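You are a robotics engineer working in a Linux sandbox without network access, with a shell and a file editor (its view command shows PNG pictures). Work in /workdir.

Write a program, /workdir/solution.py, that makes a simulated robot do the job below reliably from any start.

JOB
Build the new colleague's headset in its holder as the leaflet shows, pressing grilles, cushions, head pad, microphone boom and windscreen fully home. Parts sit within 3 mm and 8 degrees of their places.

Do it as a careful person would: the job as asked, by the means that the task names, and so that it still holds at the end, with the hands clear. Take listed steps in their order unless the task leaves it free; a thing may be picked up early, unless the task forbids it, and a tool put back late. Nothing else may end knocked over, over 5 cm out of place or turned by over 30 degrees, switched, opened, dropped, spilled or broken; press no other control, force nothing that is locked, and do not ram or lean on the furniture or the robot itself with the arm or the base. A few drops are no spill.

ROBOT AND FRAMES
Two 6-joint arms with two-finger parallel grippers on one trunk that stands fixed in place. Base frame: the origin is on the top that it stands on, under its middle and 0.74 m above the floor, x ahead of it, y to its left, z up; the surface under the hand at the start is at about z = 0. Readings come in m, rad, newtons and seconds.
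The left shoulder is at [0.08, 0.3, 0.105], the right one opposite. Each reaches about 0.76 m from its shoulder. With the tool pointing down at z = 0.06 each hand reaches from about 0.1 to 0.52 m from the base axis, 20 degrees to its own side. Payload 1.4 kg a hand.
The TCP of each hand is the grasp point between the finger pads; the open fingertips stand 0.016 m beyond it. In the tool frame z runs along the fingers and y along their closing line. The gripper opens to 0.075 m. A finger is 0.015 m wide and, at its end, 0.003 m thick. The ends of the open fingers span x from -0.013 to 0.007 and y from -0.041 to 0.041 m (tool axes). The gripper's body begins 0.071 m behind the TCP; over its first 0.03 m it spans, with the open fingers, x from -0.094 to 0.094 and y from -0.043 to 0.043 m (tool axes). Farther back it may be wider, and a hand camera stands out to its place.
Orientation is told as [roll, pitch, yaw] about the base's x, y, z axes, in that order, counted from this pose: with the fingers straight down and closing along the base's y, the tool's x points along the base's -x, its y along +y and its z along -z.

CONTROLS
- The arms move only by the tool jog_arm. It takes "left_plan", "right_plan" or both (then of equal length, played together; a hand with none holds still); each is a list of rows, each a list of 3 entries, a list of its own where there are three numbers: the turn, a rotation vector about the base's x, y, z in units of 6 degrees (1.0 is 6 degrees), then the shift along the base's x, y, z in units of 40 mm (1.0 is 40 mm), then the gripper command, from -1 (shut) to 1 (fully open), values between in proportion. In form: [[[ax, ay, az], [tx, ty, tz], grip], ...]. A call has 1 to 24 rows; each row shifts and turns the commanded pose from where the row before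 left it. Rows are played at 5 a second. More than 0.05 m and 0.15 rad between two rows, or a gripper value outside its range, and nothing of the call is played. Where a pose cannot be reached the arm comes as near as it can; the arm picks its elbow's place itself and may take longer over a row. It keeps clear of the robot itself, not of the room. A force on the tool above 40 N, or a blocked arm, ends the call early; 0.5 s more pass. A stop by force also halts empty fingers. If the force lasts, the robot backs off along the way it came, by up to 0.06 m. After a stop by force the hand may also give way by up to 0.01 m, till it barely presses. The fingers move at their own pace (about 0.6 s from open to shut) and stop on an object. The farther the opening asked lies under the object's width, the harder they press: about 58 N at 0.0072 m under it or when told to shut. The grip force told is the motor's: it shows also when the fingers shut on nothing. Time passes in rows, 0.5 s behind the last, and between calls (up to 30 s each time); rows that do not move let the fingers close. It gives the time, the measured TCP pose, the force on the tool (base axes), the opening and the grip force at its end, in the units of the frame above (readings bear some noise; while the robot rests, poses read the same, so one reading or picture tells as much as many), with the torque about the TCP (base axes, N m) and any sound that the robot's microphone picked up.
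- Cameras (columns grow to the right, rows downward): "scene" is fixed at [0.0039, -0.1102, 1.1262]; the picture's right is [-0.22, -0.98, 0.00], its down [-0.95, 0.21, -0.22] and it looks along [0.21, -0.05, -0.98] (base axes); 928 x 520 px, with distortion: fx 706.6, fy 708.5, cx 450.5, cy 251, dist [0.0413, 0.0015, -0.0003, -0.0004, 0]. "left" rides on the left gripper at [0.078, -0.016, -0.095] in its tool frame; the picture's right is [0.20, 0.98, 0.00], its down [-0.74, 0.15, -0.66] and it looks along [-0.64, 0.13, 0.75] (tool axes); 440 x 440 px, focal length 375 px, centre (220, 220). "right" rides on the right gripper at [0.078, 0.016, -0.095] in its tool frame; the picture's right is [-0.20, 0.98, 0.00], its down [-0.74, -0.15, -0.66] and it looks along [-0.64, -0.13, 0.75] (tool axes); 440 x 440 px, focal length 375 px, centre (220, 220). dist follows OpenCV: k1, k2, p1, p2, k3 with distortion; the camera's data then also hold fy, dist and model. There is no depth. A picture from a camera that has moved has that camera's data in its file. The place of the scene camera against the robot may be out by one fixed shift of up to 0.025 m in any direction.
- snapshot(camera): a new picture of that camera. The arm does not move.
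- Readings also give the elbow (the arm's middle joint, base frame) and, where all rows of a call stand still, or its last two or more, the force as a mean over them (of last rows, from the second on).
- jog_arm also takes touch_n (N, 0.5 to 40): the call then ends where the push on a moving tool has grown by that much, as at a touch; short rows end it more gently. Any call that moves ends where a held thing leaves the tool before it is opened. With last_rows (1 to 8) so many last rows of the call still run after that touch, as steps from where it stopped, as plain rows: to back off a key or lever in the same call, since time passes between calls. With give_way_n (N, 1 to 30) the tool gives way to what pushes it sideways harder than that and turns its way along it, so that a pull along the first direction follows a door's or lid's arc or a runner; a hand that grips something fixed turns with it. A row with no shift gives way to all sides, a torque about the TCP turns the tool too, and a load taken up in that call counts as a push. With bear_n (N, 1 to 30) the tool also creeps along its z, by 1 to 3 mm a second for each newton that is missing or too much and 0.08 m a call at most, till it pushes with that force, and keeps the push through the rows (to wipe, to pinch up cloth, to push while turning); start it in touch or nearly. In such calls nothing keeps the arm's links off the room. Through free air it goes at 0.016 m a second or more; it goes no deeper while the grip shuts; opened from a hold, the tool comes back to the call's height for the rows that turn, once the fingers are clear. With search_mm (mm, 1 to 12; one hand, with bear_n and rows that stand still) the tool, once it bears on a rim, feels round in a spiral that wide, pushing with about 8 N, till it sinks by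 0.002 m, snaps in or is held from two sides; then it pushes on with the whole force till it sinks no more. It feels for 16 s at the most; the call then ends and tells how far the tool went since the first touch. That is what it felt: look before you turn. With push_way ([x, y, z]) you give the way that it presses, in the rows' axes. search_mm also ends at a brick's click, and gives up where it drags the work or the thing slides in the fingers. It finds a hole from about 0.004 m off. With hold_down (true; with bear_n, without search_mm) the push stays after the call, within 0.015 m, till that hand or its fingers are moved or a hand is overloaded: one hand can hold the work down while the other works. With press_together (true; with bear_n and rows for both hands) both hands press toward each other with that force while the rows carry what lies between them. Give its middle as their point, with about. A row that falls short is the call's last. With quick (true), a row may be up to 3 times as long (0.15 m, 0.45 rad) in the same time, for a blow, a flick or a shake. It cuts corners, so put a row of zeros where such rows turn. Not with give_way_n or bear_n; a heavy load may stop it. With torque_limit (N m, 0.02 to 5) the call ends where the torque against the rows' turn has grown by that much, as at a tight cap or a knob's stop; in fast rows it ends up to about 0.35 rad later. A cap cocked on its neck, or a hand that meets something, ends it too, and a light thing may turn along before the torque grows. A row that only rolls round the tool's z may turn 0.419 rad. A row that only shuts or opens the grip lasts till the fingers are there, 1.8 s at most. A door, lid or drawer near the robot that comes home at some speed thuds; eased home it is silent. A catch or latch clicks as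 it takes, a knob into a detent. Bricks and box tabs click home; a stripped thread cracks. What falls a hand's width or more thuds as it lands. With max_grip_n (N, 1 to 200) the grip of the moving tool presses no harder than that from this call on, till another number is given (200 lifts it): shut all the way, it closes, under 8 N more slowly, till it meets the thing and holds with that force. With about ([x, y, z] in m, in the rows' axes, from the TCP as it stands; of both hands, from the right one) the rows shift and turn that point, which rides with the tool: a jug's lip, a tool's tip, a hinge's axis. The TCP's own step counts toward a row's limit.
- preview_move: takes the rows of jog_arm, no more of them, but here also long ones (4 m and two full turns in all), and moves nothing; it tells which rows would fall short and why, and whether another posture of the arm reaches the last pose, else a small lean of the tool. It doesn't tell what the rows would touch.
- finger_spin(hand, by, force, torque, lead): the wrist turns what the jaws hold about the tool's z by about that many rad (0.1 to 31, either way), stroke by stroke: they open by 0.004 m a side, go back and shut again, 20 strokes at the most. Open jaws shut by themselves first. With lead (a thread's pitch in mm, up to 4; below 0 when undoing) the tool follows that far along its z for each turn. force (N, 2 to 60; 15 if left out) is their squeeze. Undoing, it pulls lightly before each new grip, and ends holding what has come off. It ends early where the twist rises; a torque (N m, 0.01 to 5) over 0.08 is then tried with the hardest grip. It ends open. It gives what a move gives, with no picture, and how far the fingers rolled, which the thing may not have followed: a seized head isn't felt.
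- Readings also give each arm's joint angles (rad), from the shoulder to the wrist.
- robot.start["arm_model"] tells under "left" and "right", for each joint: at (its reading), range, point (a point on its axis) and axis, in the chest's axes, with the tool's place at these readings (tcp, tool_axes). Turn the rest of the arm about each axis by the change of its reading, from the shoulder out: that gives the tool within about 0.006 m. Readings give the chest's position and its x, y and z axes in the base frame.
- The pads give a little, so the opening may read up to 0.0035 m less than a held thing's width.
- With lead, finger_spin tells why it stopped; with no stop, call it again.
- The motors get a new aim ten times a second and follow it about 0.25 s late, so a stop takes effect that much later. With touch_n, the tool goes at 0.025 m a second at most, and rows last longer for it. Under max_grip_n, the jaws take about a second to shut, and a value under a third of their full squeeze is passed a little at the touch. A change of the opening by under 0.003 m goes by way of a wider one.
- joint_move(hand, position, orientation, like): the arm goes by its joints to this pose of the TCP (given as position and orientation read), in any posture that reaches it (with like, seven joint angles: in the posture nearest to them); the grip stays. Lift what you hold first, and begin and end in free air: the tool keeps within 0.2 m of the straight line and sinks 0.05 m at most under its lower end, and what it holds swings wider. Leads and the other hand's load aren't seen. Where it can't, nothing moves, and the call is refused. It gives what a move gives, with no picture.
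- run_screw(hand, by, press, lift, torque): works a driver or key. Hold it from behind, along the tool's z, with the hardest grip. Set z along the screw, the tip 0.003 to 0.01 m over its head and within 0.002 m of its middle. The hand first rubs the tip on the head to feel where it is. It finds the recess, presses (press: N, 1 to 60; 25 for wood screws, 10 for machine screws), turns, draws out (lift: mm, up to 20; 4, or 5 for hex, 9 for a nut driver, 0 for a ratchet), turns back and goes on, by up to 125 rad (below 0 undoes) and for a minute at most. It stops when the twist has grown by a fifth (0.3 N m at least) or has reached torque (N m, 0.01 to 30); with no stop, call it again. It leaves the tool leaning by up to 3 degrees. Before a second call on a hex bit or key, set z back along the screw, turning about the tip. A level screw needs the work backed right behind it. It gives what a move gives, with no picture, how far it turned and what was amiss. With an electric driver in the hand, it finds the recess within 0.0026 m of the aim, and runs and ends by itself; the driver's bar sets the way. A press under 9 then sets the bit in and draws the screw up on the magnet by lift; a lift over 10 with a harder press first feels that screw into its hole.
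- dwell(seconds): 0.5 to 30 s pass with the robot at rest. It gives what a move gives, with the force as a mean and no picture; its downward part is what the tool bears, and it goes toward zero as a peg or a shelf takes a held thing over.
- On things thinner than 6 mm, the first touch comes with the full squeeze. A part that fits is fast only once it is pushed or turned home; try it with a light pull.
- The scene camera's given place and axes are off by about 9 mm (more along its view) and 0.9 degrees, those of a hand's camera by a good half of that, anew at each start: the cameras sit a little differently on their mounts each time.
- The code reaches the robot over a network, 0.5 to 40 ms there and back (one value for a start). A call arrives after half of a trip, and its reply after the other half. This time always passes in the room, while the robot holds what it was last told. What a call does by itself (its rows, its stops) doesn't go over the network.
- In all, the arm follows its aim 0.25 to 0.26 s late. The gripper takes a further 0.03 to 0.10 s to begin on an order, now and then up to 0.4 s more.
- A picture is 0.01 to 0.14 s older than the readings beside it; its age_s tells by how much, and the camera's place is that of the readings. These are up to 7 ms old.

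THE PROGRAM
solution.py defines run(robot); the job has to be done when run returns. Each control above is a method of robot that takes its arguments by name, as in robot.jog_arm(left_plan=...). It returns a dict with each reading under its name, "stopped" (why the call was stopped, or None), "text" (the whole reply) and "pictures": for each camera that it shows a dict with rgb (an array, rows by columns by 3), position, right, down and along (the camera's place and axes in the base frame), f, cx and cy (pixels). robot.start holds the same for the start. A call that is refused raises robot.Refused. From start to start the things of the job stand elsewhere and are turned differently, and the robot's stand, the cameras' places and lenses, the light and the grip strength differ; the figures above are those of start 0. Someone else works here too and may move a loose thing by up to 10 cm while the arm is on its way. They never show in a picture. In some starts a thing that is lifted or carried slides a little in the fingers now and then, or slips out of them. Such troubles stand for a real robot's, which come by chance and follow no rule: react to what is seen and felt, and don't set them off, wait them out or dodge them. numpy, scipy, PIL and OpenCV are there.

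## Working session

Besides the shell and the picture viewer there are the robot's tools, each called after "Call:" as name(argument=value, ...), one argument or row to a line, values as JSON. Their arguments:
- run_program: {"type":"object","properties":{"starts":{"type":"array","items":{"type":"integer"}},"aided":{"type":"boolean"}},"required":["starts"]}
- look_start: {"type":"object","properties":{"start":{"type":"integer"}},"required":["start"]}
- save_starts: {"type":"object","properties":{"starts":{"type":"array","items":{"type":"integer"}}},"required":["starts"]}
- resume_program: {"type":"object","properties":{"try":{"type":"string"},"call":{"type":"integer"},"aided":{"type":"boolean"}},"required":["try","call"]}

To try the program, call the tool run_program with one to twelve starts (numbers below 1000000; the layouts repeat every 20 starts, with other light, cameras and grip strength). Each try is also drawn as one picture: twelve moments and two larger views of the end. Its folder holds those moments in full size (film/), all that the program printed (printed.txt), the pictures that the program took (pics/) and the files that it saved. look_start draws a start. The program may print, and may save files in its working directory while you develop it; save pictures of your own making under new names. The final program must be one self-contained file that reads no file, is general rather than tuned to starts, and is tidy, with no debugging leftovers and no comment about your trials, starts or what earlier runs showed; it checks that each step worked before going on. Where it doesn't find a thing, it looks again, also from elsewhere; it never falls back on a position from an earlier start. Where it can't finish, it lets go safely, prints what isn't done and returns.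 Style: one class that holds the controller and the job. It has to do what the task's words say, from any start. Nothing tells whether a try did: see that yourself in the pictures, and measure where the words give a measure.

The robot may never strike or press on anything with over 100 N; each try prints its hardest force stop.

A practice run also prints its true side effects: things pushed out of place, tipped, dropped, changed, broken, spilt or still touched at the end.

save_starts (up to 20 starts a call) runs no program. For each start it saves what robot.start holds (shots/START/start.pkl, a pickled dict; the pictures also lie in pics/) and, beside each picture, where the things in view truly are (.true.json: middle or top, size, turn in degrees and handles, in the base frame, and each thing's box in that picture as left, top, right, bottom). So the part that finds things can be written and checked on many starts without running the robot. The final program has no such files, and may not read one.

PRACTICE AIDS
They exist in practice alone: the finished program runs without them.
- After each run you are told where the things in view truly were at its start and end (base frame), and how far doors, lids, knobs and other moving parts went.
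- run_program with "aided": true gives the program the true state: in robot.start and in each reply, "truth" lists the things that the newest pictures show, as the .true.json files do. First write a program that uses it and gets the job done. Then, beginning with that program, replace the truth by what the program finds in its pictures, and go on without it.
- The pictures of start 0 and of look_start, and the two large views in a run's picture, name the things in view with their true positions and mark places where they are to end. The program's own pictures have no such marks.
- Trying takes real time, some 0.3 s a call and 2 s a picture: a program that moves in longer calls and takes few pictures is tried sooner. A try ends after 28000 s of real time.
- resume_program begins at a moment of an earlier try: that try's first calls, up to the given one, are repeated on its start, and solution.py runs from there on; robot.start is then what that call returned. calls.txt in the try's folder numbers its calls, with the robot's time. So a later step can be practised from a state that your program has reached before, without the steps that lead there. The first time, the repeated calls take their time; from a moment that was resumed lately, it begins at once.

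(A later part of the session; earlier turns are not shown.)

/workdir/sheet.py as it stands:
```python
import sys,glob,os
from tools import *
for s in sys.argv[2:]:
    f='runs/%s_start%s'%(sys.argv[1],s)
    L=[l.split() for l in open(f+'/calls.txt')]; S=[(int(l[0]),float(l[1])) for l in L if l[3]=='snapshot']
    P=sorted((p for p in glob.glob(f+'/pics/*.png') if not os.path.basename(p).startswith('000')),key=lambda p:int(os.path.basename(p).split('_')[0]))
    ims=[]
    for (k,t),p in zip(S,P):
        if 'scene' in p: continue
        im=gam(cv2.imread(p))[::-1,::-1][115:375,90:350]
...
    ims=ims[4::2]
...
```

Call:
run_program(
  starts=[146,147,148,149,150,151,152,153,154,155,156,157],
)

```text
start 146: the program ran to its end; ended at 877 s after 728 calls; force stops 0; side effects: none; picture: runs/064_start146/film.png
truly, at the start (base frame, m): radio board middle [0.13, 0.085, 0.006], turned 103.0 degrees; headset battery middle [0.257, -0.301, 0.006], turned 36.0 degrees; speaker middle [0.105, -0.012, 0.006], turned 19.0 degrees; speaker middle [0.511, -0.257, 0.006], turned -102.0 degrees; speaker grille middle [0.237, -0.207, 0.005], turned 173.0 degrees; ear cushion middle [0.253, -0.007, 0.013], turned 115.0 degrees; speaker grille middle [0.328, -0.429, 0.005], turned 121.0 degrees; ear cushion middle [0.448, -0.31, 0.013], turned -86.0 degrees; head pad middle [0.654, -0.499, 0.012], turned -139.0 degrees; microphone boom middle [0.252, 0.233, 0.006], turned 50.0 degrees; foam windscreen middle [0.65, -0.407, 0.011], turned 43.0 degrees; leaflet middle [0.529, 0.063, 0.133], turned -42.0 degrees; headset frame middle [0.378, -0.117, 0.041], turned -45.0 degrees
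truly, at the end (base frame, m): speaker grille middle [0.305, -0.119, 0.055], turned 144.0 degrees; ear cushion middle [0.374, -0.191, 0.057], turned 77.0 degrees; speaker grille middle [0.374, -0.191, 0.055], turned 174.0 degrees; ear cushion middle [0.305, -0.119, 0.057], turned -106.0 degrees; head pad middle [0.446, -0.053, 0.044], turned -46.0 degrees; microphone boom middle [0.234, -0.187, 0.036], turned -47.0 degrees; foam windscreen middle [0.19, -0.229, 0.035], turned -46.0 degrees; headset frame middle [0.379, -0.118, 0.041], turned -46.0 degrees

start 147: the program ran to its end; ended at 695 s after 620 calls; force stops 0; side effects: none; picture: runs/064_start147/film.png
truly, at the start (base frame, m): radio board middle [0.117, -0.179, 0.006], turned -170.0 degrees; headset battery middle [0.539, -0.532, 0.006], turned 63.0 degrees; speaker middle [0.136, 0.036, 0.006], turned 83.0 degrees; speaker middle [0.581, -0.193, 0.006], turned 90.0 degrees; speaker grille middle [0.099, 0.155, 0.005], turned -122.0 degrees; ear cushion middle [0.248, 0.035, 0.013], turned 75.0 degrees; speaker grille middle [0.449, -0.418, 0.005], turned -156.0 degrees; ear cushion middle [0.457, -0.283, 0.013], turned -120.0 degrees; head pad middle [0.41, -0.333, 0.012], turned -32.0 degrees; microphone boom middle [0.273, 0.214, 0.006], turned 11.0 degrees; foam windscreen middle [0.575, -0.411, 0.011], turned 81.0 degrees; headset frame middle [0.378, -0.117, 0.041], turned -45.0 degrees; leaflet middle [0.558, 0.063, 0.133], turned -45.0 degrees
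truly, at the end (base frame, m): speaker grille middle [0.374, -0.191, 0.055], turned -156.0 degrees; ear cushion middle [0.374, -0.191, 0.057], turned 58.0 degrees; speaker grille middle [0.305, -0.119, 0.055], turned -75.0 degrees; ear cushion middle [0.305, -0.119, 0.057], turned -54.0 degrees; head pad middle [0.446, -0.053, 0.044], turned -46.0 degrees; microphone boom middle [0.235, -0.187, 0.038], turned -46.0 degrees; foam windscreen middle [0.191, -0.229, 0.038], turned -46.0 degrees; headset frame middle [0.379, -0.118, 0.041], turned -46.0 degrees

start 148: the program ran to its end; ended at 791 s after 633 calls; force stops 0; side effects: none; picture: runs/064_start148/film.png
truly, at the start (base frame, m): radio board middle [0.305, 0.019, 0.006], turned -103.0 degrees; headset battery middle [0.379, -0.53, 0.006], turned 116.0 degrees; speaker middle [0.017, 0.108, 0.006], turned -12.0 degrees; speaker middle [0.475, -0.317, 0.006], turned 113.0 degrees; speaker grille middle [0.195, -0.03, 0.005], turned 68.0 degrees; ear cushion middle [0.215, 0.07, 0.013], turned 27.0 degrees; speaker grille middle [0.346, -0.417, 0.005], turned -73.0 degrees; ear cushion middle [0.715, -0.195, 0.013], turned 102.0 degrees; head pad middle [0.544, -0.348, 0.012], turned 139.0 degrees; microphone boom middle [0.186, 0.206, 0.006], turned 31.0 degrees; foam windscreen middle [0.665, -0.284, 0.011], turned 22.0 degrees; headset frame middle [0.378, -0.117, 0.041], turned -45.0 degrees; leaflet middle [0.558, 0.063, 0.133], turned -45.0 degrees
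truly, at the end (base frame, m): speaker grille middle [0.374, -0.192, 0.055], turned 24.0 degrees; ear cushion middle [0.305, -0.119, 0.057], turned 37.0 degrees; speaker grille middle [0.305, -0.119, 0.055], turned -46.0 degrees; ear cushion middle [0.374, -0.192, 0.057], turned 148.0 degrees; head pad middle [0.446, -0.053, 0.044], turned -46.0 degrees; microphone boom middle [0.234, -0.187, 0.037], turned -46.0 degrees; foam windscreen middle [0.19, -0.229, 0.038], turned -47.0 degrees; headset frame middle [0.379, -0.118, 0.041], turned -46.0 degrees

start 149: the program ran to its end; ended at 762 s after 637 calls; force stops 0; side effects: none; picture: runs/064_start149/film.png
truly, at the start (base frame, m): radio board middle [0.394, 0.318, 0.006], turned -1.0 degrees; headset battery middle [0.036, 0.097, 0.006], turned 94.0 degrees; speaker middle [0.44, 0.486, 0.006], turned -149.0 degrees; speaker middle [0.246, -0.111, 0.006], turned 146.0 degrees; speaker grille middle [0.622, 0.554, 0.005], turned -89.0 degrees; ear cushion middle [0.552, 0.162, 0.013], turned 119.0 degrees; speaker grille middle [0.298, -0.226, 0.005], turned 33.0 degrees; ear cushion middle [0.144, 0.059, 0.013], turned 180.0 degrees; head pad middle [0.167, 0.213, 0.012], turned -159.0 degrees; microphone boom middle [0.578, 0.388, 0.006], turned -63.0 degrees; foam windscreen middle [0.188, -0.06, 0.011], turned -6.0 degrees; leaflet middle [0.558, -0.063, 0.133], turned -135.0 degrees; headset frame middle [0.378, 0.117, 0.041], turned -135.0 degrees
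truly, at the end (base frame, m): speaker grille middle [0.304, 0.12, 0.055], turned -75.0 degrees; ear cushion middle [0.304, 0.12, 0.057], turned 35.0 degrees; speaker grille middle [0.376, 0.19, 0.055], turned 15.0 degrees; ear cushion middle [0.376, 0.19, 0.057], turned 164.0 degrees; head pad middle [0.444, 0.05, 0.044], turned -136.0 degrees; microphone boom middle [0.306, 0.259, 0.037], turned -135.0 degrees; foam windscreen middle [0.263, 0.302, 0.036], turned -135.0 degrees; headset frame middle [0.378, 0.116, 0.041], turned -135.0 degrees

start 150: the program ran to its end; ended at 978 s after 755 calls; force stops 0; side effects: none; picture: runs/064_start150/film.png
truly, at the start (base frame, m): radio board middle [0.242, 0.011, 0.006], turned 138.0 degrees; headset battery middle [0.183, -0.41, 0.006], turned 93.0 degrees; speaker middle [0.385, 0.117, 0.006], turned 131.0 degrees; speaker middle [0.159, -0.266, 0.006], turned 141.0 degrees; speaker grille middle [0.14, 0.214, 0.005], turned -69.0 degrees; ear cushion middle [0.483, 0.177, 0.013], turned 140.0 degrees; speaker grille middle [0.135, -0.161, 0.005], turned -65.0 degrees; ear cushion middle [0.304, -0.382, 0.013], turned -140.0 degrees; head pad middle [0.084, -0.466, 0.012], turned 132.0 degrees; microphone boom middle [0.276, 0.138, 0.006], turned 10.0 degrees; foam windscreen middle [0.302, -0.466, 0.011], turned 32.0 degrees; leaflet middle [0.523, -0.147, 0.133], turned -94.0 degrees; headset frame middle [0.284, -0.15, 0.041], turned -90.0 degrees
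truly, at the end (base frame, m): speaker grille middle [0.229, -0.2, 0.055], turned 8.0 degrees; ear cushion middle [0.229, -0.2, 0.057], turned 105.0 degrees; speaker grille middle [0.231, -0.1, 0.055], turned -42.0 degrees; ear cushion middle [0.231, -0.1, 0.057], turned -113.0 degrees; head pad middle [0.377, -0.154, 0.044], turned -92.0 degrees; microphone boom middle [0.134, -0.097, 0.038], turned -92.0 degrees; foam windscreen middle [0.073, -0.094, 0.038], turned -92.0 degrees; headset frame middle [0.284, -0.151, 0.041], turned -92.0 degrees

start 151: the program ran to its end; ended at 704 s after 591 calls; force stops 0; side effects: none; picture: runs/064_start151/film.png
truly, at the start (base frame, m): radio board middle [0.151, -0.116, 0.006], turned -143.0 degrees; headset battery middle [0.188, -0.3, 0.006], turned 131.0 degrees; speaker middle [0.303, -0.037, 0.006], turned 48.0 degrees; speaker middle [0.355, -0.425, 0.006], turned 65.0 degrees; speaker grille middle [0.25, 0.177, 0.005], turned 153.0 degrees; ear cushion middle [0.113, 0.09, 0.013], turned 57.0 degrees; speaker grille middle [0.164, -0.593, 0.005], turned -121.0 degrees; ear cushion middle [0.237, -0.38, 0.013], turned -47.0 degrees; head pad middle [0.267, -0.49, 0.012], turned 121.0 degrees; microphone boom middle [0.327, 0.165, 0.006], turned 9.0 degrees; foam windscreen middle [0.51, -0.503, 0.011], turned 29.0 degrees
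truly, at the end (base frame, m): speaker grille middle [0.279, -0.25, 0.055], turned -152.0 degrees; ear cushion middle [0.279, -0.25, 0.057], turned 28.0 degrees; speaker grille middle [0.281, -0.15, 0.055], turned -92.0 degrees; ear cushion middle [0.281, -0.15, 0.057], turned -47.0 degrees; head pad middle [0.427, -0.204, 0.044], turned -92.0 degrees; microphone boom middle [0.184, -0.147, 0.036], turned -93.0 degrees; foam windscreen middle [0.123, -0.145, 0.035], turned -92.0 degrees; headset frame middle [0.334, -0.201, 0.041], turned -92.0 degrees

start 152: the program ran to its end; ended at 847 s after 638 calls; force stops 0; side effects: none; picture: runs/064_start152/film.png
truly, at the start (base frame, m): headset battery middle [0.254, -0.339, 0.006], turned 32.0 degrees; speaker middle [0.247, 0.148, 0.006], turned 19.0 degrees; speaker middle [0.401, -0.434, 0.006], turned 97.0 degrees; speaker grille middle [0.131, 0.007, 0.005], turned -69.0 degrees; ear cushion middle [0.24, 0.253, 0.013], turned 7.0 degrees; speaker grille middle [0.067, -0.498, 0.005], turned -116.0 degrees; ear cushion middle [0.291, -0.616, 0.013], turned -164.0 degrees; head pad middle [0.205, -0.4, 0.012], turned -58.0 degrees; microphone boom middle [0.466, 0.106, 0.006], turned 2.0 degrees; foam windscreen middle [0.443, -0.597, 0.011], turned -26.0 degrees; headset frame middle [0.334, -0.2, 0.041], turned -90.0 degrees; leaflet middle [0.577, -0.204, 0.133], turned -88.0 degrees
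truly, at the end (base frame, m): speaker grille middle [0.281, -0.15, 0.055], turned -101.0 degrees; ear cushion middle [0.281, -0.15, 0.057], turned 120.0 degrees; ear cushion middle [0.28, -0.25, 0.057], turned -173.0 degrees; head pad middle [0.428, -0.202, 0.044], turned -91.0 degrees; microphone boom middle [0.184, -0.149, 0.036], turned -92.0 degrees; foam windscreen middle [0.123, -0.148, 0.035], turned -94.0 degrees; headset frame middle [0.335, -0.201, 0.041], turned -91.0 degrees

start 153: the program ran to its end; ended at 848 s after 670 calls; force stops 0; side effects: none; picture: runs/064_start153/film.png
truly, at the start (base frame, m): radio board middle [0.123, 0.167, 0.006], turned 170.0 degrees; headset battery middle [0.29, -0.277, 0.006], turned 115.0 degrees; speaker middle [0.232, -0.185, 0.006], turned -106.0 degrees; speaker middle [0.49, -0.293, 0.006], turned -8.0 degrees; speaker grille middle [0.104, -0.091, 0.005], turned 126.0 degrees; ear cushion middle [0.261, 0.023, 0.013], turned -79.0 degrees; speaker grille middle [0.379, -0.416, 0.005], turned -8.0 degrees; ear cushion middle [0.52, -0.556, 0.013], turned -25.0 degrees; head pad middle [0.552, -0.432, 0.012], turned 134.0 degrees; microphone boom middle [0.086, 0.09, 0.006], turned 58.0 degrees; foam windscreen middle [0.676, -0.285, 0.011], turned 84.0 degrees; headset frame middle [0.378, -0.117, 0.041], turned -45.0 degrees; leaflet middle [0.489, 0.102, 0.133], turned -45.0 degrees
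truly, at the end (base frame, m): speaker grille middle [0.305, -0.119, 0.055], turned 144.0 degrees; ear cushion middle [0.374, -0.192, 0.057], turned -57.0 degrees; ear cushion middle [0.305, -0.119, 0.057], turned 80.0 degrees; head pad middle [0.446, -0.054, 0.044], turned -47.0 degrees; microphone boom middle [0.234, -0.186, 0.037], turned -47.0 degrees; foam windscreen middle [0.189, -0.228, 0.038], turned -47.0 degrees; headset frame middle [0.379, -0.118, 0.041], turned -46.0 degrees

start 154: the program ran to its end; ended at 1068 s after 774 calls; force stops 0; side effects: none; picture: runs/064_start154/film.png
truly, at the start (base frame, m): radio board middle [0.117, 0.016, 0.006], turned 38.0 degrees; headset battery middle [0.176, -0.152, 0.006], turned -87.0 degrees; speaker middle [0.088, -0.053, 0.006], turned 51.0 degrees; speaker middle [0.686, -0.154, 0.006], turned -3.0 degrees; speaker grille middle [0.233, 0.213, 0.005], turned 12.0 degrees; ear cushion middle [0.164, 0.133, 0.013], turned 56.0 degrees; speaker grille middle [0.425, -0.243, 0.005], turned 60.0 degrees; ear cushion middle [0.482, -0.155, 0.013], turned 180.0 degrees; head pad middle [0.134, -0.124, 0.012], turned -148.0 degrees; microphone boom middle [0.058, 0.132, 0.006], turned 56.0 degrees; foam windscreen middle [0.536, -0.381, 0.011], turned 82.0 degrees; headset frame middle [0.307, -0.046, 0.041], turned -45.0 degrees; leaflet middle [0.536, 0.066, 0.133], turned -47.0 degrees
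truly, at the end (base frame, m): speaker grille middle [0.234, -0.049, 0.055], turned -35.0 degrees; ear cushion middle [0.305, -0.12, 0.057], turned 78.0 degrees; speaker grille middle [0.305, -0.12, 0.055], turned 105.0 degrees; ear cushion middle [0.234, -0.049, 0.057], turned -95.0 degrees; head pad middle [0.374, 0.02, 0.044], turned -45.0 degrees; microphone boom middle [0.165, -0.118, 0.036], turned 136.0 degrees; foam windscreen middle [0.122, -0.161, 0.034], turned -46.0 degrees

start 155: the program ran to its end; ended at 701 s after 607 calls; force stops 0; side effects: none; picture: runs/064_start155/film.png
truly, at the start (base frame, m): radio board middle [0.423, -0.006, 0.006], turned 64.0 degrees; headset battery middle [0.209, -0.384, 0.006], turned 75.0 degrees; speaker middle [0.264, -0.027, 0.006], turned -60.0 degrees; speaker middle [0.261, -0.481, 0.006], turned 149.0 degrees; speaker grille middle [0.168, -0.008, 0.005], turned -71.0 degrees; ear cushion middle [0.469, 0.169, 0.013], turned 4.0 degrees; speaker grille middle [0.328, -0.688, 0.005], turned -48.0 degrees; ear cushion middle [0.394, -0.451, 0.013], turned -56.0 degrees; head pad middle [0.318, -0.566, 0.012], turned -120.0 degrees; microphone boom middle [0.344, 0.11, 0.006], turned 25.0 degrees; foam windscreen middle [0.457, -0.575, 0.011], turned -27.0 degrees; headset frame middle [0.334, -0.2, 0.041], turned -90.0 degrees
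truly, at the end (base frame, m): speaker grille middle [0.281, -0.15, 0.055], turned -70.0 degrees; ear cushion middle [0.281, -0.25, 0.057], turned -37.0 degrees; speaker grille middle [0.281, -0.25, 0.055], turned 70.0 degrees; ear cushion middle [0.281, -0.15, 0.057], turned 33.0 degrees; head pad middle [0.429, -0.2, 0.044], turned -90.0 degrees; microphone boom middle [0.184, -0.15, 0.036], turned -91.0 degrees; foam windscreen middle [0.123, -0.15, 0.035], turned -91.0 degrees; headset frame middle [0.335, -0.2, 0.041], turned -90.0 degrees

start 156: the program ran to its end; ended at 1394 s after 802 calls; force stops 0; side effects: none; picture: runs/064_start156/film.png
truly, at the start (base frame, m): radio board middle [0.158, -0.244, 0.006], turned -88.0 degrees; headset battery middle [0.2, -0.293, 0.006], turned -145.0 degrees; speaker middle [0.289, 0.229, 0.006], turned -23.0 degrees; speaker middle [0.03, -0.471, 0.006], turned 110.0 degrees; speaker grille middle [0.214, 0.165, 0.005], turned 19.0 degrees; ear cushion middle [0.162, -0.037, 0.013], turned -17.0 degrees; speaker grille middle [0.268, -0.427, 0.005], turned 15.0 degrees; ear cushion middle [0.133, -0.619, 0.013], turned 46.0 degrees; head pad middle [0.462, -0.517, 0.012], turned -18.0 degrees; microphone boom middle [0.256, 0.035, 0.006], turned 32.0 degrees; foam windscreen middle [0.403, -0.455, 0.011], turned 9.0 degrees
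truly, at the end (base frame, m): headset battery middle [0.28, -0.25, 0.04], turned -90.0 degrees; speaker middle [0.237, 0.041, 0.012], turned -54.0 degrees; speaker middle [0.28, -0.149, 0.052], turned 161.0 degrees; speaker grille middle [0.214, 0.165, 0.005], turned 19.0 degrees; ear cushion middle [0.162, -0.037, 0.013], turned -17.0 degrees; speaker grille middle [0.268, -0.427, 0.005], turned 15.0 degrees; ear cushion middle [0.133, -0.619, 0.013], turned 46.0 degrees; head pad middle [0.462, -0.517, 0.012], turned -18.0 degrees; microphone boom middle [0.256, 0.035, 0.006], turned 31.0 degrees; foam windscreen middle [0.403, -0.455, 0.011], turned 9.0 degrees; headset frame middle [0.334, -0.2, 0.041], turned -90.0 degrees
Stopped: no speaker was found within reach. Not mounted: speaker, grille, grille, cushion, cushion, head pad, microphone boom, windscreen

start 157: the program ran to its end; ended at 1215 s after 912 calls; force stops 0; side effects: none; picture: runs/064_start157/film.png
truly, at the start (base frame, m): radio board middle [0.299, 0.155, 0.006], turned 4.0 degrees; headset battery middle [0.302, -0.228, 0.006], turned 123.0 degrees; speaker middle [0.167, -0.093, 0.006], turned 106.0 degrees; speaker middle [0.564, -0.213, 0.006], turned 143.0 degrees; speaker grille middle [0.233, 0.184, 0.005], turned 78.0 degrees; ear cushion middle [0.252, 0.077, 0.013], turned 29.0 degrees; speaker grille middle [0.457, -0.317, 0.005], turned -86.0 degrees; ear cushion middle [0.772, -0.278, 0.013], turned 35.0 degrees; head pad middle [0.368, -0.538, 0.012], turned 25.0 degrees; microphone boom middle [0.17, 0.011, 0.006], turned 45.0 degrees; foam windscreen middle [0.66, -0.424, 0.011], turned 37.0 degrees; headset frame middle [0.378, -0.117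, 0.041], turned -45.0 degrees; leaflet middle [0.558, 0.063, 0.133], turned -45.0 degrees
truly, at the end (base frame, m): speaker grille middle [0.305, -0.119, 0.055], turned 85.0 degrees; ear cushion middle [0.305, -0.119, 0.057], turned 64.0 degrees; speaker grille middle [0.375, -0.191, 0.055], turned -45.0 degrees; ear cushion middle [0.375, -0.191, 0.057], turned 83.0 degrees; head pad middle [0.445, -0.052, 0.044], turned -46.0 degrees; microphone boom middle [0.235, -0.188, 0.038], turned -45.0 degrees; foam windscreen middle [0.192, -0.231, 0.038], turned -45.0 degrees; headset frame middle [0.379, -0.117, 0.041], turned -46.0 degrees
```

```bash
cd /workdir; grep -n "BOOM" src/2_shapes.py | cut -c1-200; for s in 146 147 148 149 150 151 152 153 154 155 156 157; do echo $s $(ls runs/064_start$s/pics/*scene.png | wc -l) "$(cat runs/064_start$s/printed.txt)"; done; python3 sheet.py 064 156 154; ls runs/064_start154/film
```

```text
177:BOOM = part_kind(
194:KINDS = (BOARD, BATTERY, SPEAKER, GRILLE, CUSHION, PAD, BOOM, WINDSCREEN)
212:BOOM.tint, BOOM.faces = "dark", [
259:         build_step(BOOM, (-97.2, CUP, 37), 13.5, FIRMLY, (-71, 0, -4, 2), way=(1, 0, 0), lean=62),
146 4 
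147 2 
148 3 
149 4 
150 2 
151 4 
152 3 
153 8 
154 5 
155 3 
156 120 Stopped: no speaker was found within reach. Not mounted: speaker, grille, grille, cushion, cushion, head pad, microphone boom, windscreen
157 3 
156 89
154 119
00_0s.png
01_39s.png
02_91s.png
03_136s.png
04_189s.png
05_267s.png
06_422s.png
07_580s.png
08_695s.png
09_806s.png
10_949s.png
11_1068s.png
```

View /workdir/runs/064_start156/film.png

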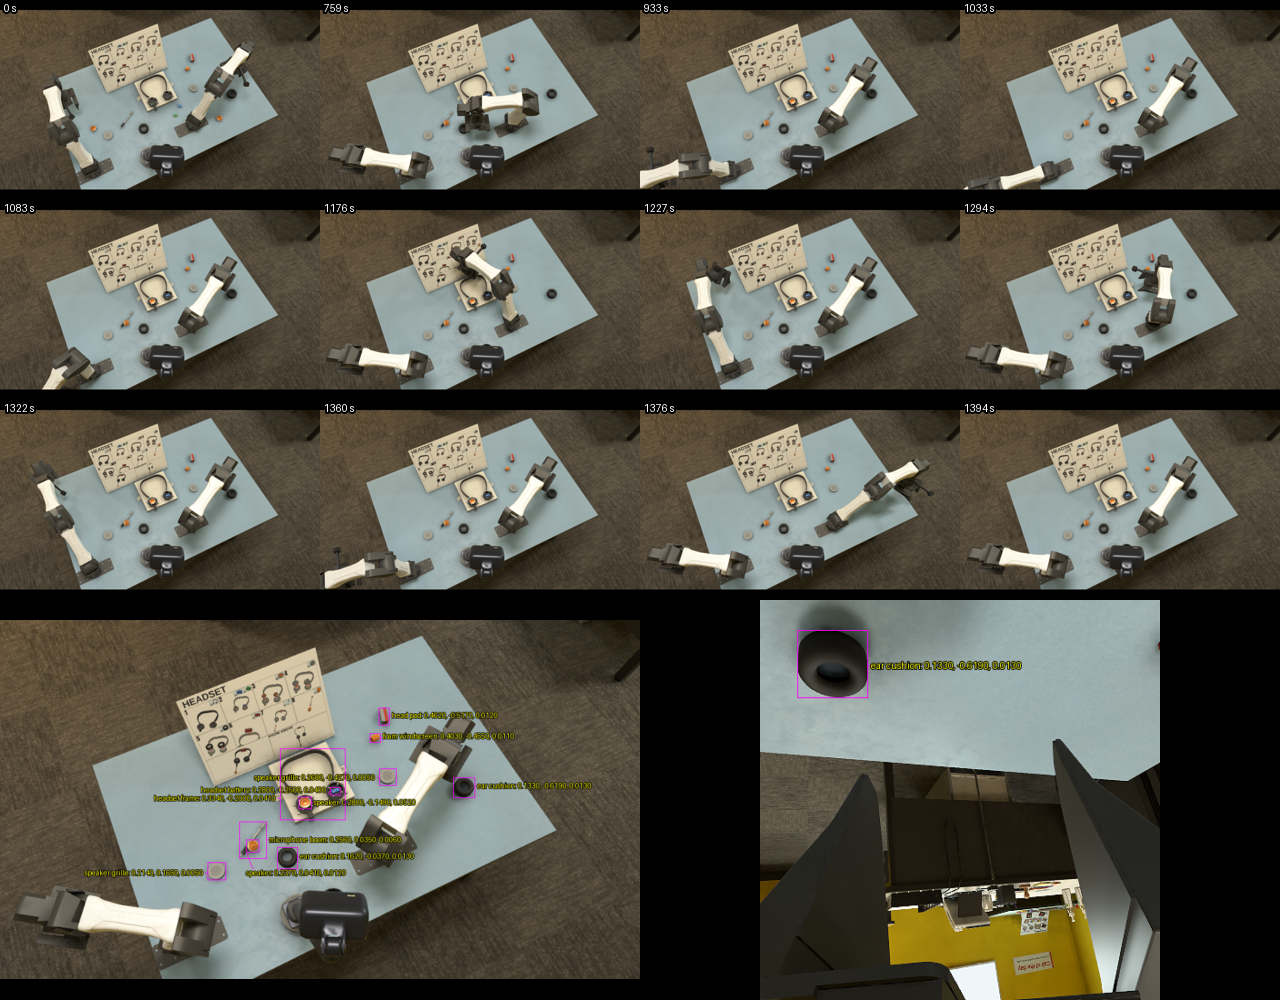

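View /workdir/runs/064_start154/film.png

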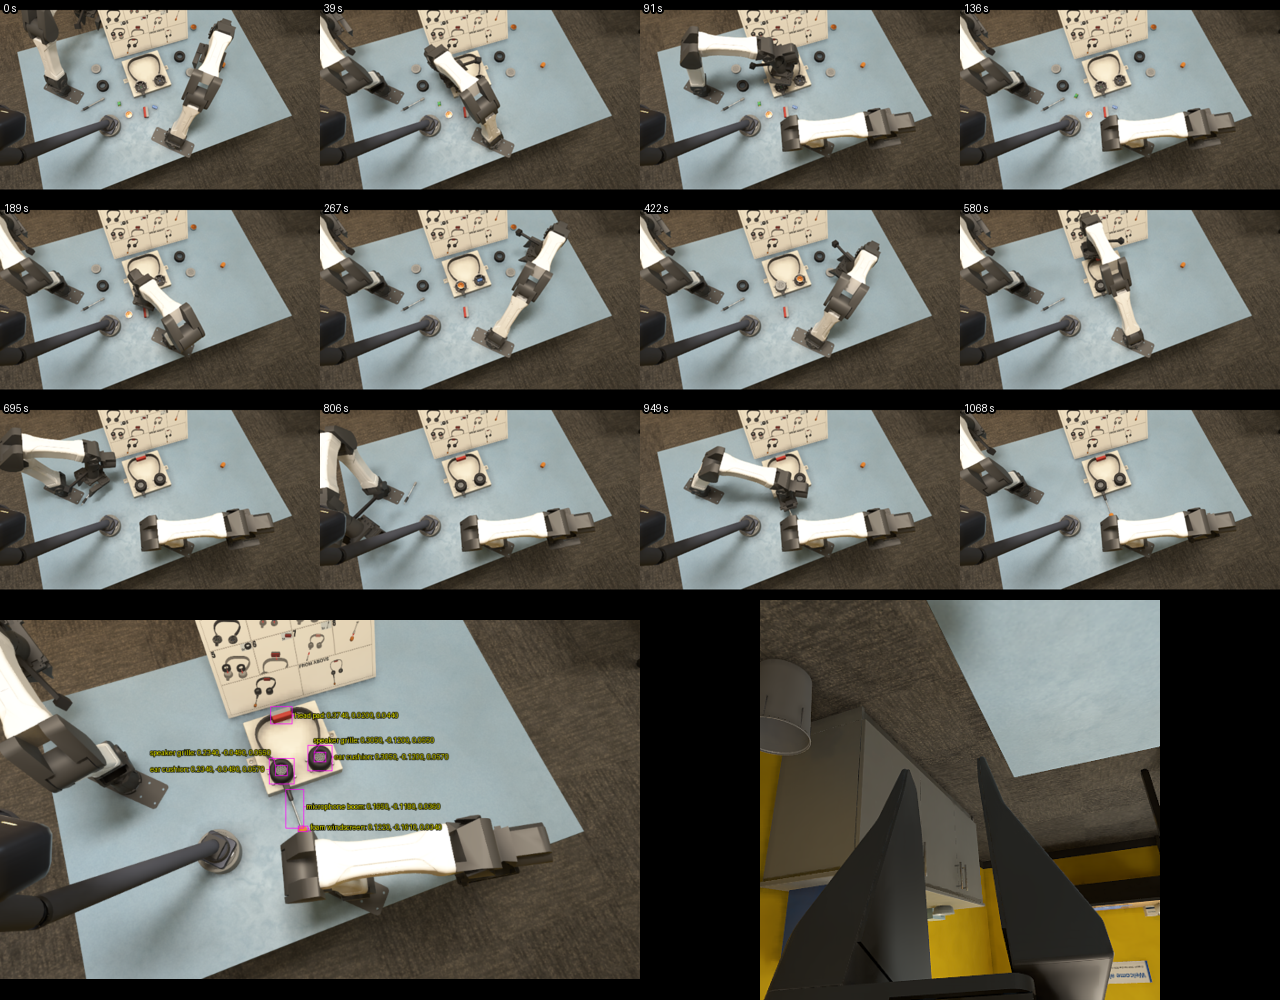

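```bash
cd /workdir && cat sheet.py rawpics.py; sed -n 175,196p src/2_shapes.py; sed -n 150,210p src/5_seeing.py; ls runs/064_start156/pics/*.png | sed 's/.*\///' | tr '\n' ' ' | cut -c1-2500
```

```text
import sys,glob,os
from tools import *
for s in sys.argv[2:]:
    f='runs/%s_start%s'%(sys.argv[1],s)
    L=[l.split() for l in open(f+'/calls.txt')]; S=[(int(l[0]),float(l[1])) for l in L if l[3]=='snapshot']
    P=sorted((p for p in glob.glob(f+'/pics/*.png') if not os.path.basename(p).startswith('000')),key=lambda p:int(os.path.basename(p).split('_')[0]))
    ims=[]
    for (k,t),p in zip(S,P):
        if 'scene' in p: continue
        im=gam(cv2.imread(p))[::-1,::-1][115:375,90:350]
        im=cv2.resize(im,(110,110),interpolation=cv2.INTER_AREA); cv2.putText(im,'%.0f%s'%(t,'L' if 'left' in p else 'R'),(2,11),0,.4,(0,255,0),1); ims.append(im)
    ims=ims[4::2]
    print(s,len(ims)); montage(ims,15,'v/s%s.png'%s)
"""python3 rawpics.py RUN half t0 t1 [every]: hand pictures of a run without calls.pkl between these robot times."""
import sys,glob,os
from tools import *
f='runs/'+sys.argv[1]; h=int(sys.argv[2]); t0,t1=map(float,sys.argv[3:5]); ev=int(sys.argv[5]) if len(sys.argv)>5 else 1
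L=[l.split() for l in open(f+'/calls.txt')]; S=[(int(l[0]),float(l[1])) for l in L if l[3]=='snapshot']
P=sorted((p for p in glob.glob(f+'/pics/*.png') if not os.path.basename(p).startswith('000')),key=lambda p:int(os.path.basename(p).split('_')[0]))
print(len(S),len(P)); ims=[]
for (k,t),p in zip(S,P):
    if t0<=t<=t1:
        im=gam(cv2.imread(p))
        if 'scene' not in p: im=im[::-1,::-1]; y=min(245,440-h); im=im[y-h:y+h,220-h:220+h]
        im=cv2.resize(im,(300,300),interpolation=cv2.INTER_CUBIC); cv2.putText(im,'%d %.0fs'%(k,t),(3,14),0,.5,(0,255,0),1); ims.append(im)
ims=ims[::ev][:20]
if os.path.exists('v/a.png'): os.remove('v/a.png')
montage(ims,min(5,len(ims)),'v/a.png')
     ("table", np.r_[line((-24, 24), (-30, 30), 0), box((-42, 42), (-8, 8), (0,))])],
    (0, 0, 13), 23, ANY_TURN, sides=HALF_TURN)
BOOM = part_kind(
    "microphone boom", (129, 12, 12),
    [piece(lathe([(1.7, 50.4), (1.7, 61.3), (0.6, 63.7)], axis=0, sides=16), "warm", 1),
     piece(lathe([(3.8, 22.4), (5.9, 26.2), (5.9, 50.4)], axis=0, sides=24), "dark", 2),
     piece(lathe([(3.1, -43.3), (3.1, 22.4)], axis=0, sides=16), "warm", 2),
     piece(lathe([(4.1, -66.4), (6, -64), (6, -46.3), (4, -43.3)], axis=0, sides=24), "warm", 2)],
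    [("dark", line((29, 47), (-3, 0, 3), 0)), ("table", line((-60, 50), (-17, 17), -3)),
     ("near thing", line((-60, 10), 0, 0)), ("not dark", line((-60, -44), 0, 2)),
     ("table", box((-78, 76), (-4, 4), (-3,)))],
    (34, 0, 0.5), 12, range(0, 360, 5), ANY_ROLL, HALF_TURN, lying=True)
WINDSCREEN = part_kind(
    "windscreen", (30, 23, 23),
    [piece(lathe([(3.2, -15), (6.8, -13), (9.4, -10), (10.8, -6), (11.2, -1), (10.8, 5), (10.5, 10), (8.8, 14.2)],
                 axis=0, sides=32), "orange", 1),
     piece(lathe([(6, 14.2)], axis=0, sides=24), "dark", 2, ((1, 0, 0), 0.25))],
    [("orange", ring(6, 2)), ("not orange", ring(20)), ("table", ring(29, -8))],
    (0, 0, -2), 22.5, range(0, 360, 30), ANY_ROLL, HALF_TURN, lying=True)
KINDS = (BOARD, BATTERY, SPEAKER, GRILLE, CUSHION, PAD, BOOM, WINDSCREEN)
LONE_THING_MARKS = [("thing", ring(4, 6, count=6)), ("table", ring(42))]

        view.hidden |= grown(paint(view, PLATE_SHAPE + self.assembly(), inverse(view.camera) @ H), 2)
        for T, _ in peaks(places, match(view, LEAFLET_MARKS, places, 0.1, 0.85), 0.035)[:8]:
            found = free_fit(view, LEAFLET_SHAPE, T, spread((0.01, 0.01, 0.004), (0.01, 0.02, 0.05)), 8)
            T = laid_flat(view, found.pose, 0)
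            score = found.support * match(view, LEAFLET_MARKS, np.array([[*T[:3, 3], heading(T)]]), 0, 0.85)[0]
            yield Record(pose=inverse(H) @ T, score=score)

    def find_leaflet(self, arm):
        """Looks for the leaflet from farther or nearer and from the sides till it shows well."""
        best = Record(pose=None, score=0.12)
        for y, span in ((0, 0.45), (0, 0.55), (-0.12, 0.38), (0.12, 0.38)):
            view = self.look_from(arm, *self.outlooks(arm, carry(self.holder(), [(0.2, y, 0.06)])[0], span))
            if view is not None:
                self.see_holder(arm, view)
                best = max([best, *self.leaflet_fits(view)], key=lambda found: found.score)
            if best.score > 0.24:
                break
        self.leaflet = best.pose

    def survey(self, view, arm=None):
        """Notes the loose parts and the bare table that a picture shows. What a hand's camera shows is
        checked by its outline; what the scene camera shows stays a hint, as do blobs that may be a fallen part."""
        view = self.blank_known(view, arm)
        table, fixtures, found = shows(view, "table", TABLE), self.solids(parts=False), []
        seen = ~np.isnan(table) & (np.linalg.norm(TABLE - view.camera[:3, 3], axis=1) < (0.55 if arm else 1.8))
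        seen &= gaps(fixtures, TABLE + 0.008 * UP) > 0.004
        self.bare |= seen & (table == 1)
        lower = 0.1 * self.odds if arm else np.where(table == 1, np.minimum(self.odds, 0.1), self.odds)
        self.odds = np.where(seen, lower, self.odds)
        cells = TABLE[seen]
        for kind in self.wanted():
            for T, score in spot_parts(view, kind, cells, 0.15 if arm else 0.4)[:4]:
                if arm is None:
                    found.append(Record(kind=kind, pose=T, score=score, sure=False))
                else:
                    due = score > 0.9 and kind is STEPS[len(self.mounted)].kind
                    found += sightings(view, kind, T, score, 0.25 if due else 0.35)
            if kind.name in self.dropped:
                for T, _ in spot_blobs(view, kind, cells):
                    score = 0.3 * np.exp(-distance(T, self.dropped[kind.name]) / 0.15)
                    found.append(Record(kind=kind, pose=T, score=score, sure=False))
        self.strike_off([p for p in self.loose if (arm or not p.sure)
                         and (shows(view, "table", carry(p.pose, ring(8, 2) * MM)) == 1).all()])
        found, kept = [p for p in found if gaps(fixtures, p.pose[:3, 3] * (1, 1, 0) + 0.012 * UP) > 0.0065], []
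        for p in sorted(sorted(found, key=lambda p: -p.score) + self.loose, key=lambda p: not p.sure):
            if not any(distance(p.pose, o.pose) < 0.022 and (o.sure or o.kind is p.kind) for o in kept):
                kept.append(p)
        self.loose = kept

    def wanted(self):
        return [kind for kind in KINDS if any(s.kind is kind for s in STEPS[len(self.mounted):])]

    def find_holder(self, view):
        """Looks for the holder all over a picture. Gives its pose in the camera's frame, or None."""
        cells = box(np.arange(0.1, 0.65, 0.006), np.arange(-0.5, 0.5, 0.006), (0,))
        seen = self.spot_holder(view, cells, np.radians(np.arange(-90, 91, 5)))
        if seen is not None:
            self.holder_anchor = laid_flat(view, seen, 0)
            self.forget(HOLDER, spread((0.025, 0.025, 0.0002), (0.0005, 0.0005, 0.04)))
        return seen

000_left.png 000_right.png 000_scene.png 004_scene.png 008_right.png 012_right.png 017_right.png 021_right.png 025_right.png 029_right.png 035_right.png 037_right.png 040_right.png 044_right.png 047_right.png 050_right.png 057_right.png 066_right.png 069_right.png 071_right.png 075_right.png 079_right.png 084_right.png 086_right.png 089_right.png 091_right.png 093_right.png 095_right.png 098_right.png 100_right.png 102_right.png 104_right.png 107_right.png 110_right.png 112_right.png 114_right.png 117_right.png 119_right.png 123_right.png 125_right.png 129_right.png 130_right.png 146_right.png 150_right.png 152_right.png 154_right.png 158_right.png 160_right.png 164_right.png 167_right.png 169_right.png 171_right.png 174_right.png 176_right.png 178_right.png 180_right.png 182_right.png 186_right.png 189_right.png 192_right.png 197_right.png 199_right.png 201_right.png 205_right.png 207_right.png 211_right.png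 215_right.png 217_right.png 220_right.png 222_right.png 224_right.png 228_right.png 230_right.png 237_left.png 240_left.png 244_left.png 247_left.png 251_left.png 253_left.png 255_left.png 259_left.png 261_left.png 263_left.png 265_left.png 269_left.png 272_left.png 285_right.png 287_right.png 289_right.png 295_right.png 298_right.png 299_scene.png 305_left.png 312_right.png 314_right.png 316_scene.png 321_right.png 325_right.png 326_scene.png 329_right.png 330_scene.png 333_right.png 336_right.png 337_scene.png 340_right.png 341_scene.png 347_left.png 348_scene.png 353_right.png 354_scene.png 360_left.png 361_scene.png 364_left.png 365_scene.png 372_right.png 373_scene.png 380_left.png 381_scene.png 385_left.png 386_scene.png 392_right.png 393_scene.png 396_right.png 397_scene.png 400_right.png 401_scene.png 405_right.png 406_scene.png 411_left.png 417_right.png 418_scene.png 423_right.png 426_right.png 427_scene.png 430_right.png 431_scene.png 436_left.png 437_scene.png 442_right.png 443_scene.png 446_right.png 447_scene.png 451_right.png 452_scene.png 453_scene.png 456_right.png 457_scene.png 462_left.png 463_scene.png 464_scene.png 470_right.png 471_scene.png 474_right.png 475_scene.png 476_scene.png 482_left.png 483_scene.png 487_left.png 488_scene.png 489_scene.png 493_left.png 494_scene.png 497_left.png 498_scene.png 499_scene.png 506_right.png 507_scene.png 512_right.png 513_scene.png 514_scene.png 517_right.png 518_scene.png 524_left.png 529_right.png 530_scene.png 534_right.png 535_scene.png 536_scene.png 540_right.png 541_scene.png 544_righ
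```

View /workdir/v/s156.png

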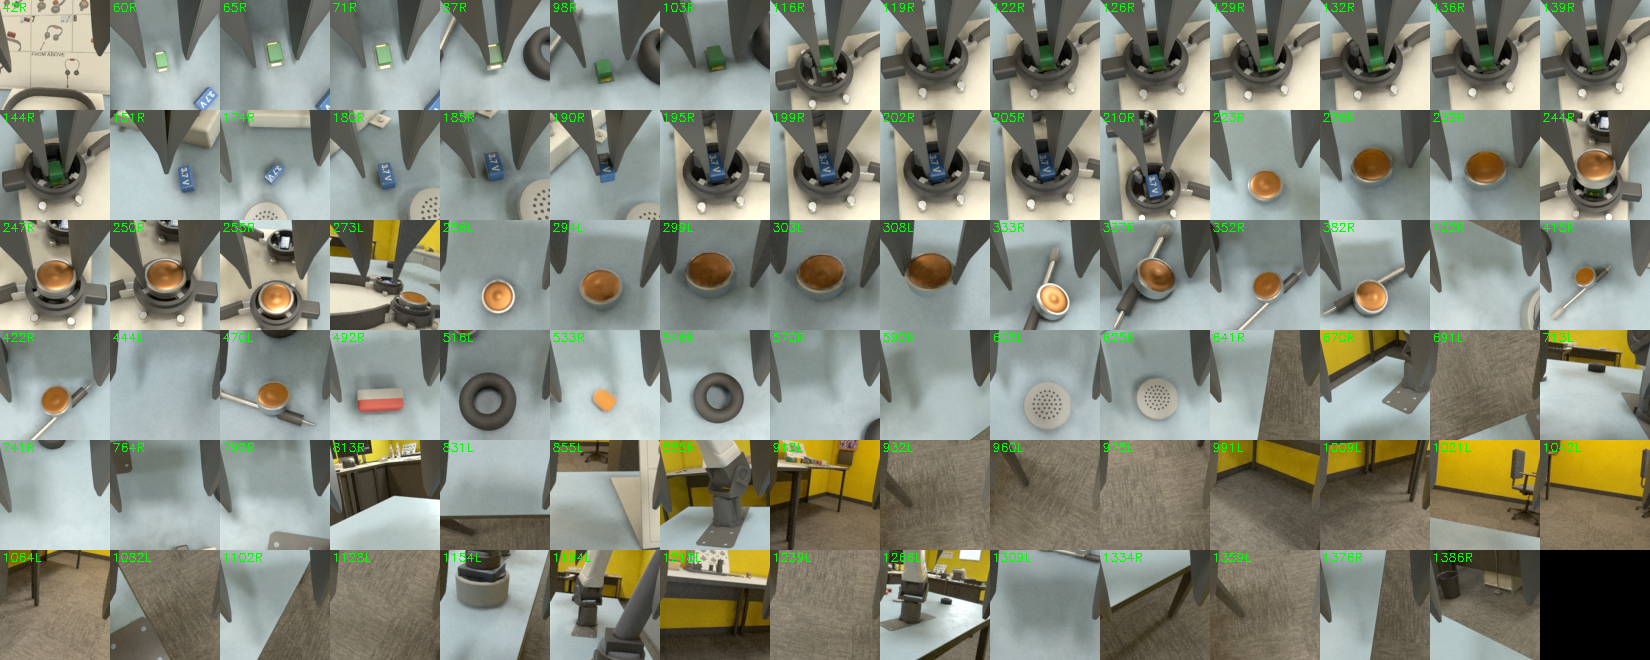

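```bash
cd /workdir && python3 rawpics.py 064_start156 200 305 345; sed -n 264,288p runs/064_start156/calls.txt | tr '\n' ';'; grep -n "def shows" -A14 src/3_pictures.py; grep -n "def lies_flat" -A5 src/*.py; grep -n "def blank_known" -A16 src/5_seeing.py;  grep -n "def solids" -A16 src/*.py; grep -n "def blank_before" -A14 src/*.py
```

```text
301 301
264 360.4 s jog_arm;265 365.7 s jog_arm;266 365.8 s preview_move;267 370.1 s jog_arm;268 370.2 s snapshot;269 371.8 s preview_move;270 376.2 s jog_arm;271 376.2 s preview_move;272 381.6 s jog_arm;273 382.5 s jog_arm;274 382.5 s snapshot;275 385.5 s jog_arm;276 385.6 s snapshot;277 387.2 s jog_arm;278 387.2 s snapshot;279 389.9 s preview_move;280 395.2 s jog_arm;281 400.5 s jog_arm;282 402.1 s jog_arm;283 402.1 s snapshot;284 404.2 s preview_move;285 409.3 s jog_arm;286 409.4 s snapshot;287 411.2 s snapshot;288 412.8 s preview_move;62:def shows(view, colour, points):
63-    """For points in the base frame: 1 where the picture has this colour, 0 where not, NaN where it can't tell."""
64-    seen = (points - view.camera[:3, 3]) @ view.camera[:3, :3]
65-    uv = np.round(pixels(view, seen)).astype(int)
66-    u, v = np.moveaxis(np.clip(uv, 0, np.array(view.hidden.shape[::-1]) - 1), -1, 0)
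67-    blind = (u != uv[..., 0]) | (v != uv[..., 1]) | (seen[..., 2] < 0.03) | view.hidden[v, u]
68-    return np.where(blind, np.nan, colours(view)[colour][v, u])
69-
70-
71-def match(view, marks, places, least, unseen=0.5, top=0.0):
72-    """How well a picture shows marks at places (rows of x, y, z, yaw); what falls under least gets 0.
73-    What should lie around a thing is, behind it, looked for over its top."""
74-    score, live, eye = np.ones(len(places)), np.arange(len(places)), view.camera[:3, 3]
75-    for colour, points in marks:
76-        x, y, z, yaw = places[live].T[..., None]
src/2_shapes.py:222:def lies_flat(kind, T):
src/2_shapes.py-223-    return slant(kind, T) < 0.2 and abs(T[2, 3] - kind.rest) < 0.008
src/2_shapes.py-224-
src/2_shapes.py-225-
src/2_shapes.py-226-def grips_anyhow(kind, T):
src/2_shapes.py-227-    """For each way in which the fingers may close on a part that lies anyhow at T: its width, the grips and their cost,
60:    def blank_known(self, view, arm=None):
61-        """The view with the robot, the holder and the leaflet blanked out too. The arms' foot plates count as table."""
62-        back, masks = inverse(view.camera), dict(colours(view))
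63-        shape = PLATE_SHAPE + self.assembly() + ([] if self.leaflet is None else placed(LEAFLET_SHAPE, self.leaflet))
64-        known = paint(view, placed(shape, self.holder()) + [piece(lathe([(50, 0), (50, 60)]), None, 1)], back) > 0
65-        plates = [piece(box(*np.outer(FOOT_PLATE, (-0.5, 0.5))) + a.model.point[0] * (1, 1, 0) / MM, None, 1)
66-                  for a in self.arms]
67-        plates = (paint(view, plates, back) > 0) & masks["dark"]
68-        masks.update({"table": masks["table"] | plates, "not dark": masks["not dark"] | plates,
69-                      "dark": masks["dark"] & ~plates})
70-        hidden = view.hidden | known | (arm is not None and self.arms_in(view, arm))
71-        return Record(**{**vars(view), "colours": masks, "hidden": hidden})
72-
73-    def blank_before(self, view, kind, T):
74-        """The view with those pieces of the headset blanked out that may hide a part at T."""
75-        H = self.holder()
76-        T, eye = inverse(H) @ T, (inverse(H) @ view.camera)[:3, 3]
src/4_control.py:141:    def solids(self, without=None, frame=True, parts=True):
src/4_control.py-142-        """What the arms must not meet. The headset's frame and the loose parts, or one of them, may be left out."""
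src/4_control.py-143-        found = TRUNK + [solid(flat(*arm.model.point[0, :2]), FOOT_PLATE * MM) for arm in self.arms]
src/4_control.py-144-        found += [part_solid(p.kind, p.pose) for p in self.loose if parts and p is not without and p.sure]
src/4_control.py-145-        if self.holder_anchor is not None:
src/4_control.py-146-            H = self.holder()
src/4_control.py-147-            found.append(solid(H @ pose((0.0668, 0, 0)), (0.205, 0.2, 0.06)))
src/4_control.py-148-            found += [solid(H @ pose((0.066, y, 0)), (0.03, 0.05, 0.016)) for y in (-0.1, 0.1)]
src/4_control.py-149-            found += [part_solid(s.kind, H @ s.seat) for s in self.mounted]
src/4_control.py-150-            if frame:
src/4_control.py-151-                found += [solid(H @ pose((0.063, 0, 0.041)), (0.185, 0.166, 0.022), 0.03),
src/4_control.py-152-                          solid(H @ pose((-0.036, CUP * MM, 0.037)), (0.022, 0.015, 0.014))]
src/4_control.py-153-            foot, width = (flat(0.2, 0), 0.7) if self.leaflet is None else (self.leaflet, 0.44)
src/4_control.py-154-            found.append(solid(H @ foot @ LEAFLET_FACE @ pose((0.08, 0, 0.14)), (0.17, width, 0.34)))
src/4_control.py-155-        return found
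src/4_control.py-156-
src/4_control.py-157-    def clearance(self, arm, q, opening, solids, floor, load=None):
src/5_seeing.py:73:    def blank_before(self, view, kind, T):
src/5_seeing.py-74-        """The view with those pieces of the headset blanked out that may hide a part at T."""
src/5_seeing.py-75-        H = self.holder()
src/5_seeing.py-76-        T, eye = inverse(H) @ T, (inverse(H) @ view.camera)[:3, 3]
src/5_seeing.py-77-        toward = (eye - T[:3, 3]) * (1, 1, 0)
src/5_seeing.py-78-        foot, nose = carry(T, kind.hull)[:, 2].min(), carry(T, [kind.nose])[0]
src/5_seeing.py-79-        front = [p for p in self.assembly() + CUP_WALLS if p.points[:, 2].max() > foot
src/5_seeing.py-80-                 and (p.points.mean(0) - nose) @ toward > 0.006 * np.linalg.norm(toward)]
src/5_seeing.py-81-        return Record(**{**vars(view), "hidden": view.hidden | grown(paint(view, front, inverse(view.camera) @ H), 4)})
src/5_seeing.py-82-
src/5_seeing.py-83-    def assembly(self):
src/5_seeing.py-84-        """The shape of the headset as far as it is built."""
src/5_seeing.py-85-        shape = frame_shape()
src/5_seeing.py-86-        for side in (-1, 1):
src/5_seeing.py-87-            inside = [s for s in self.mounted if np.allclose(s.seat[:2, 3], (0, side * CUP * MM))]
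```

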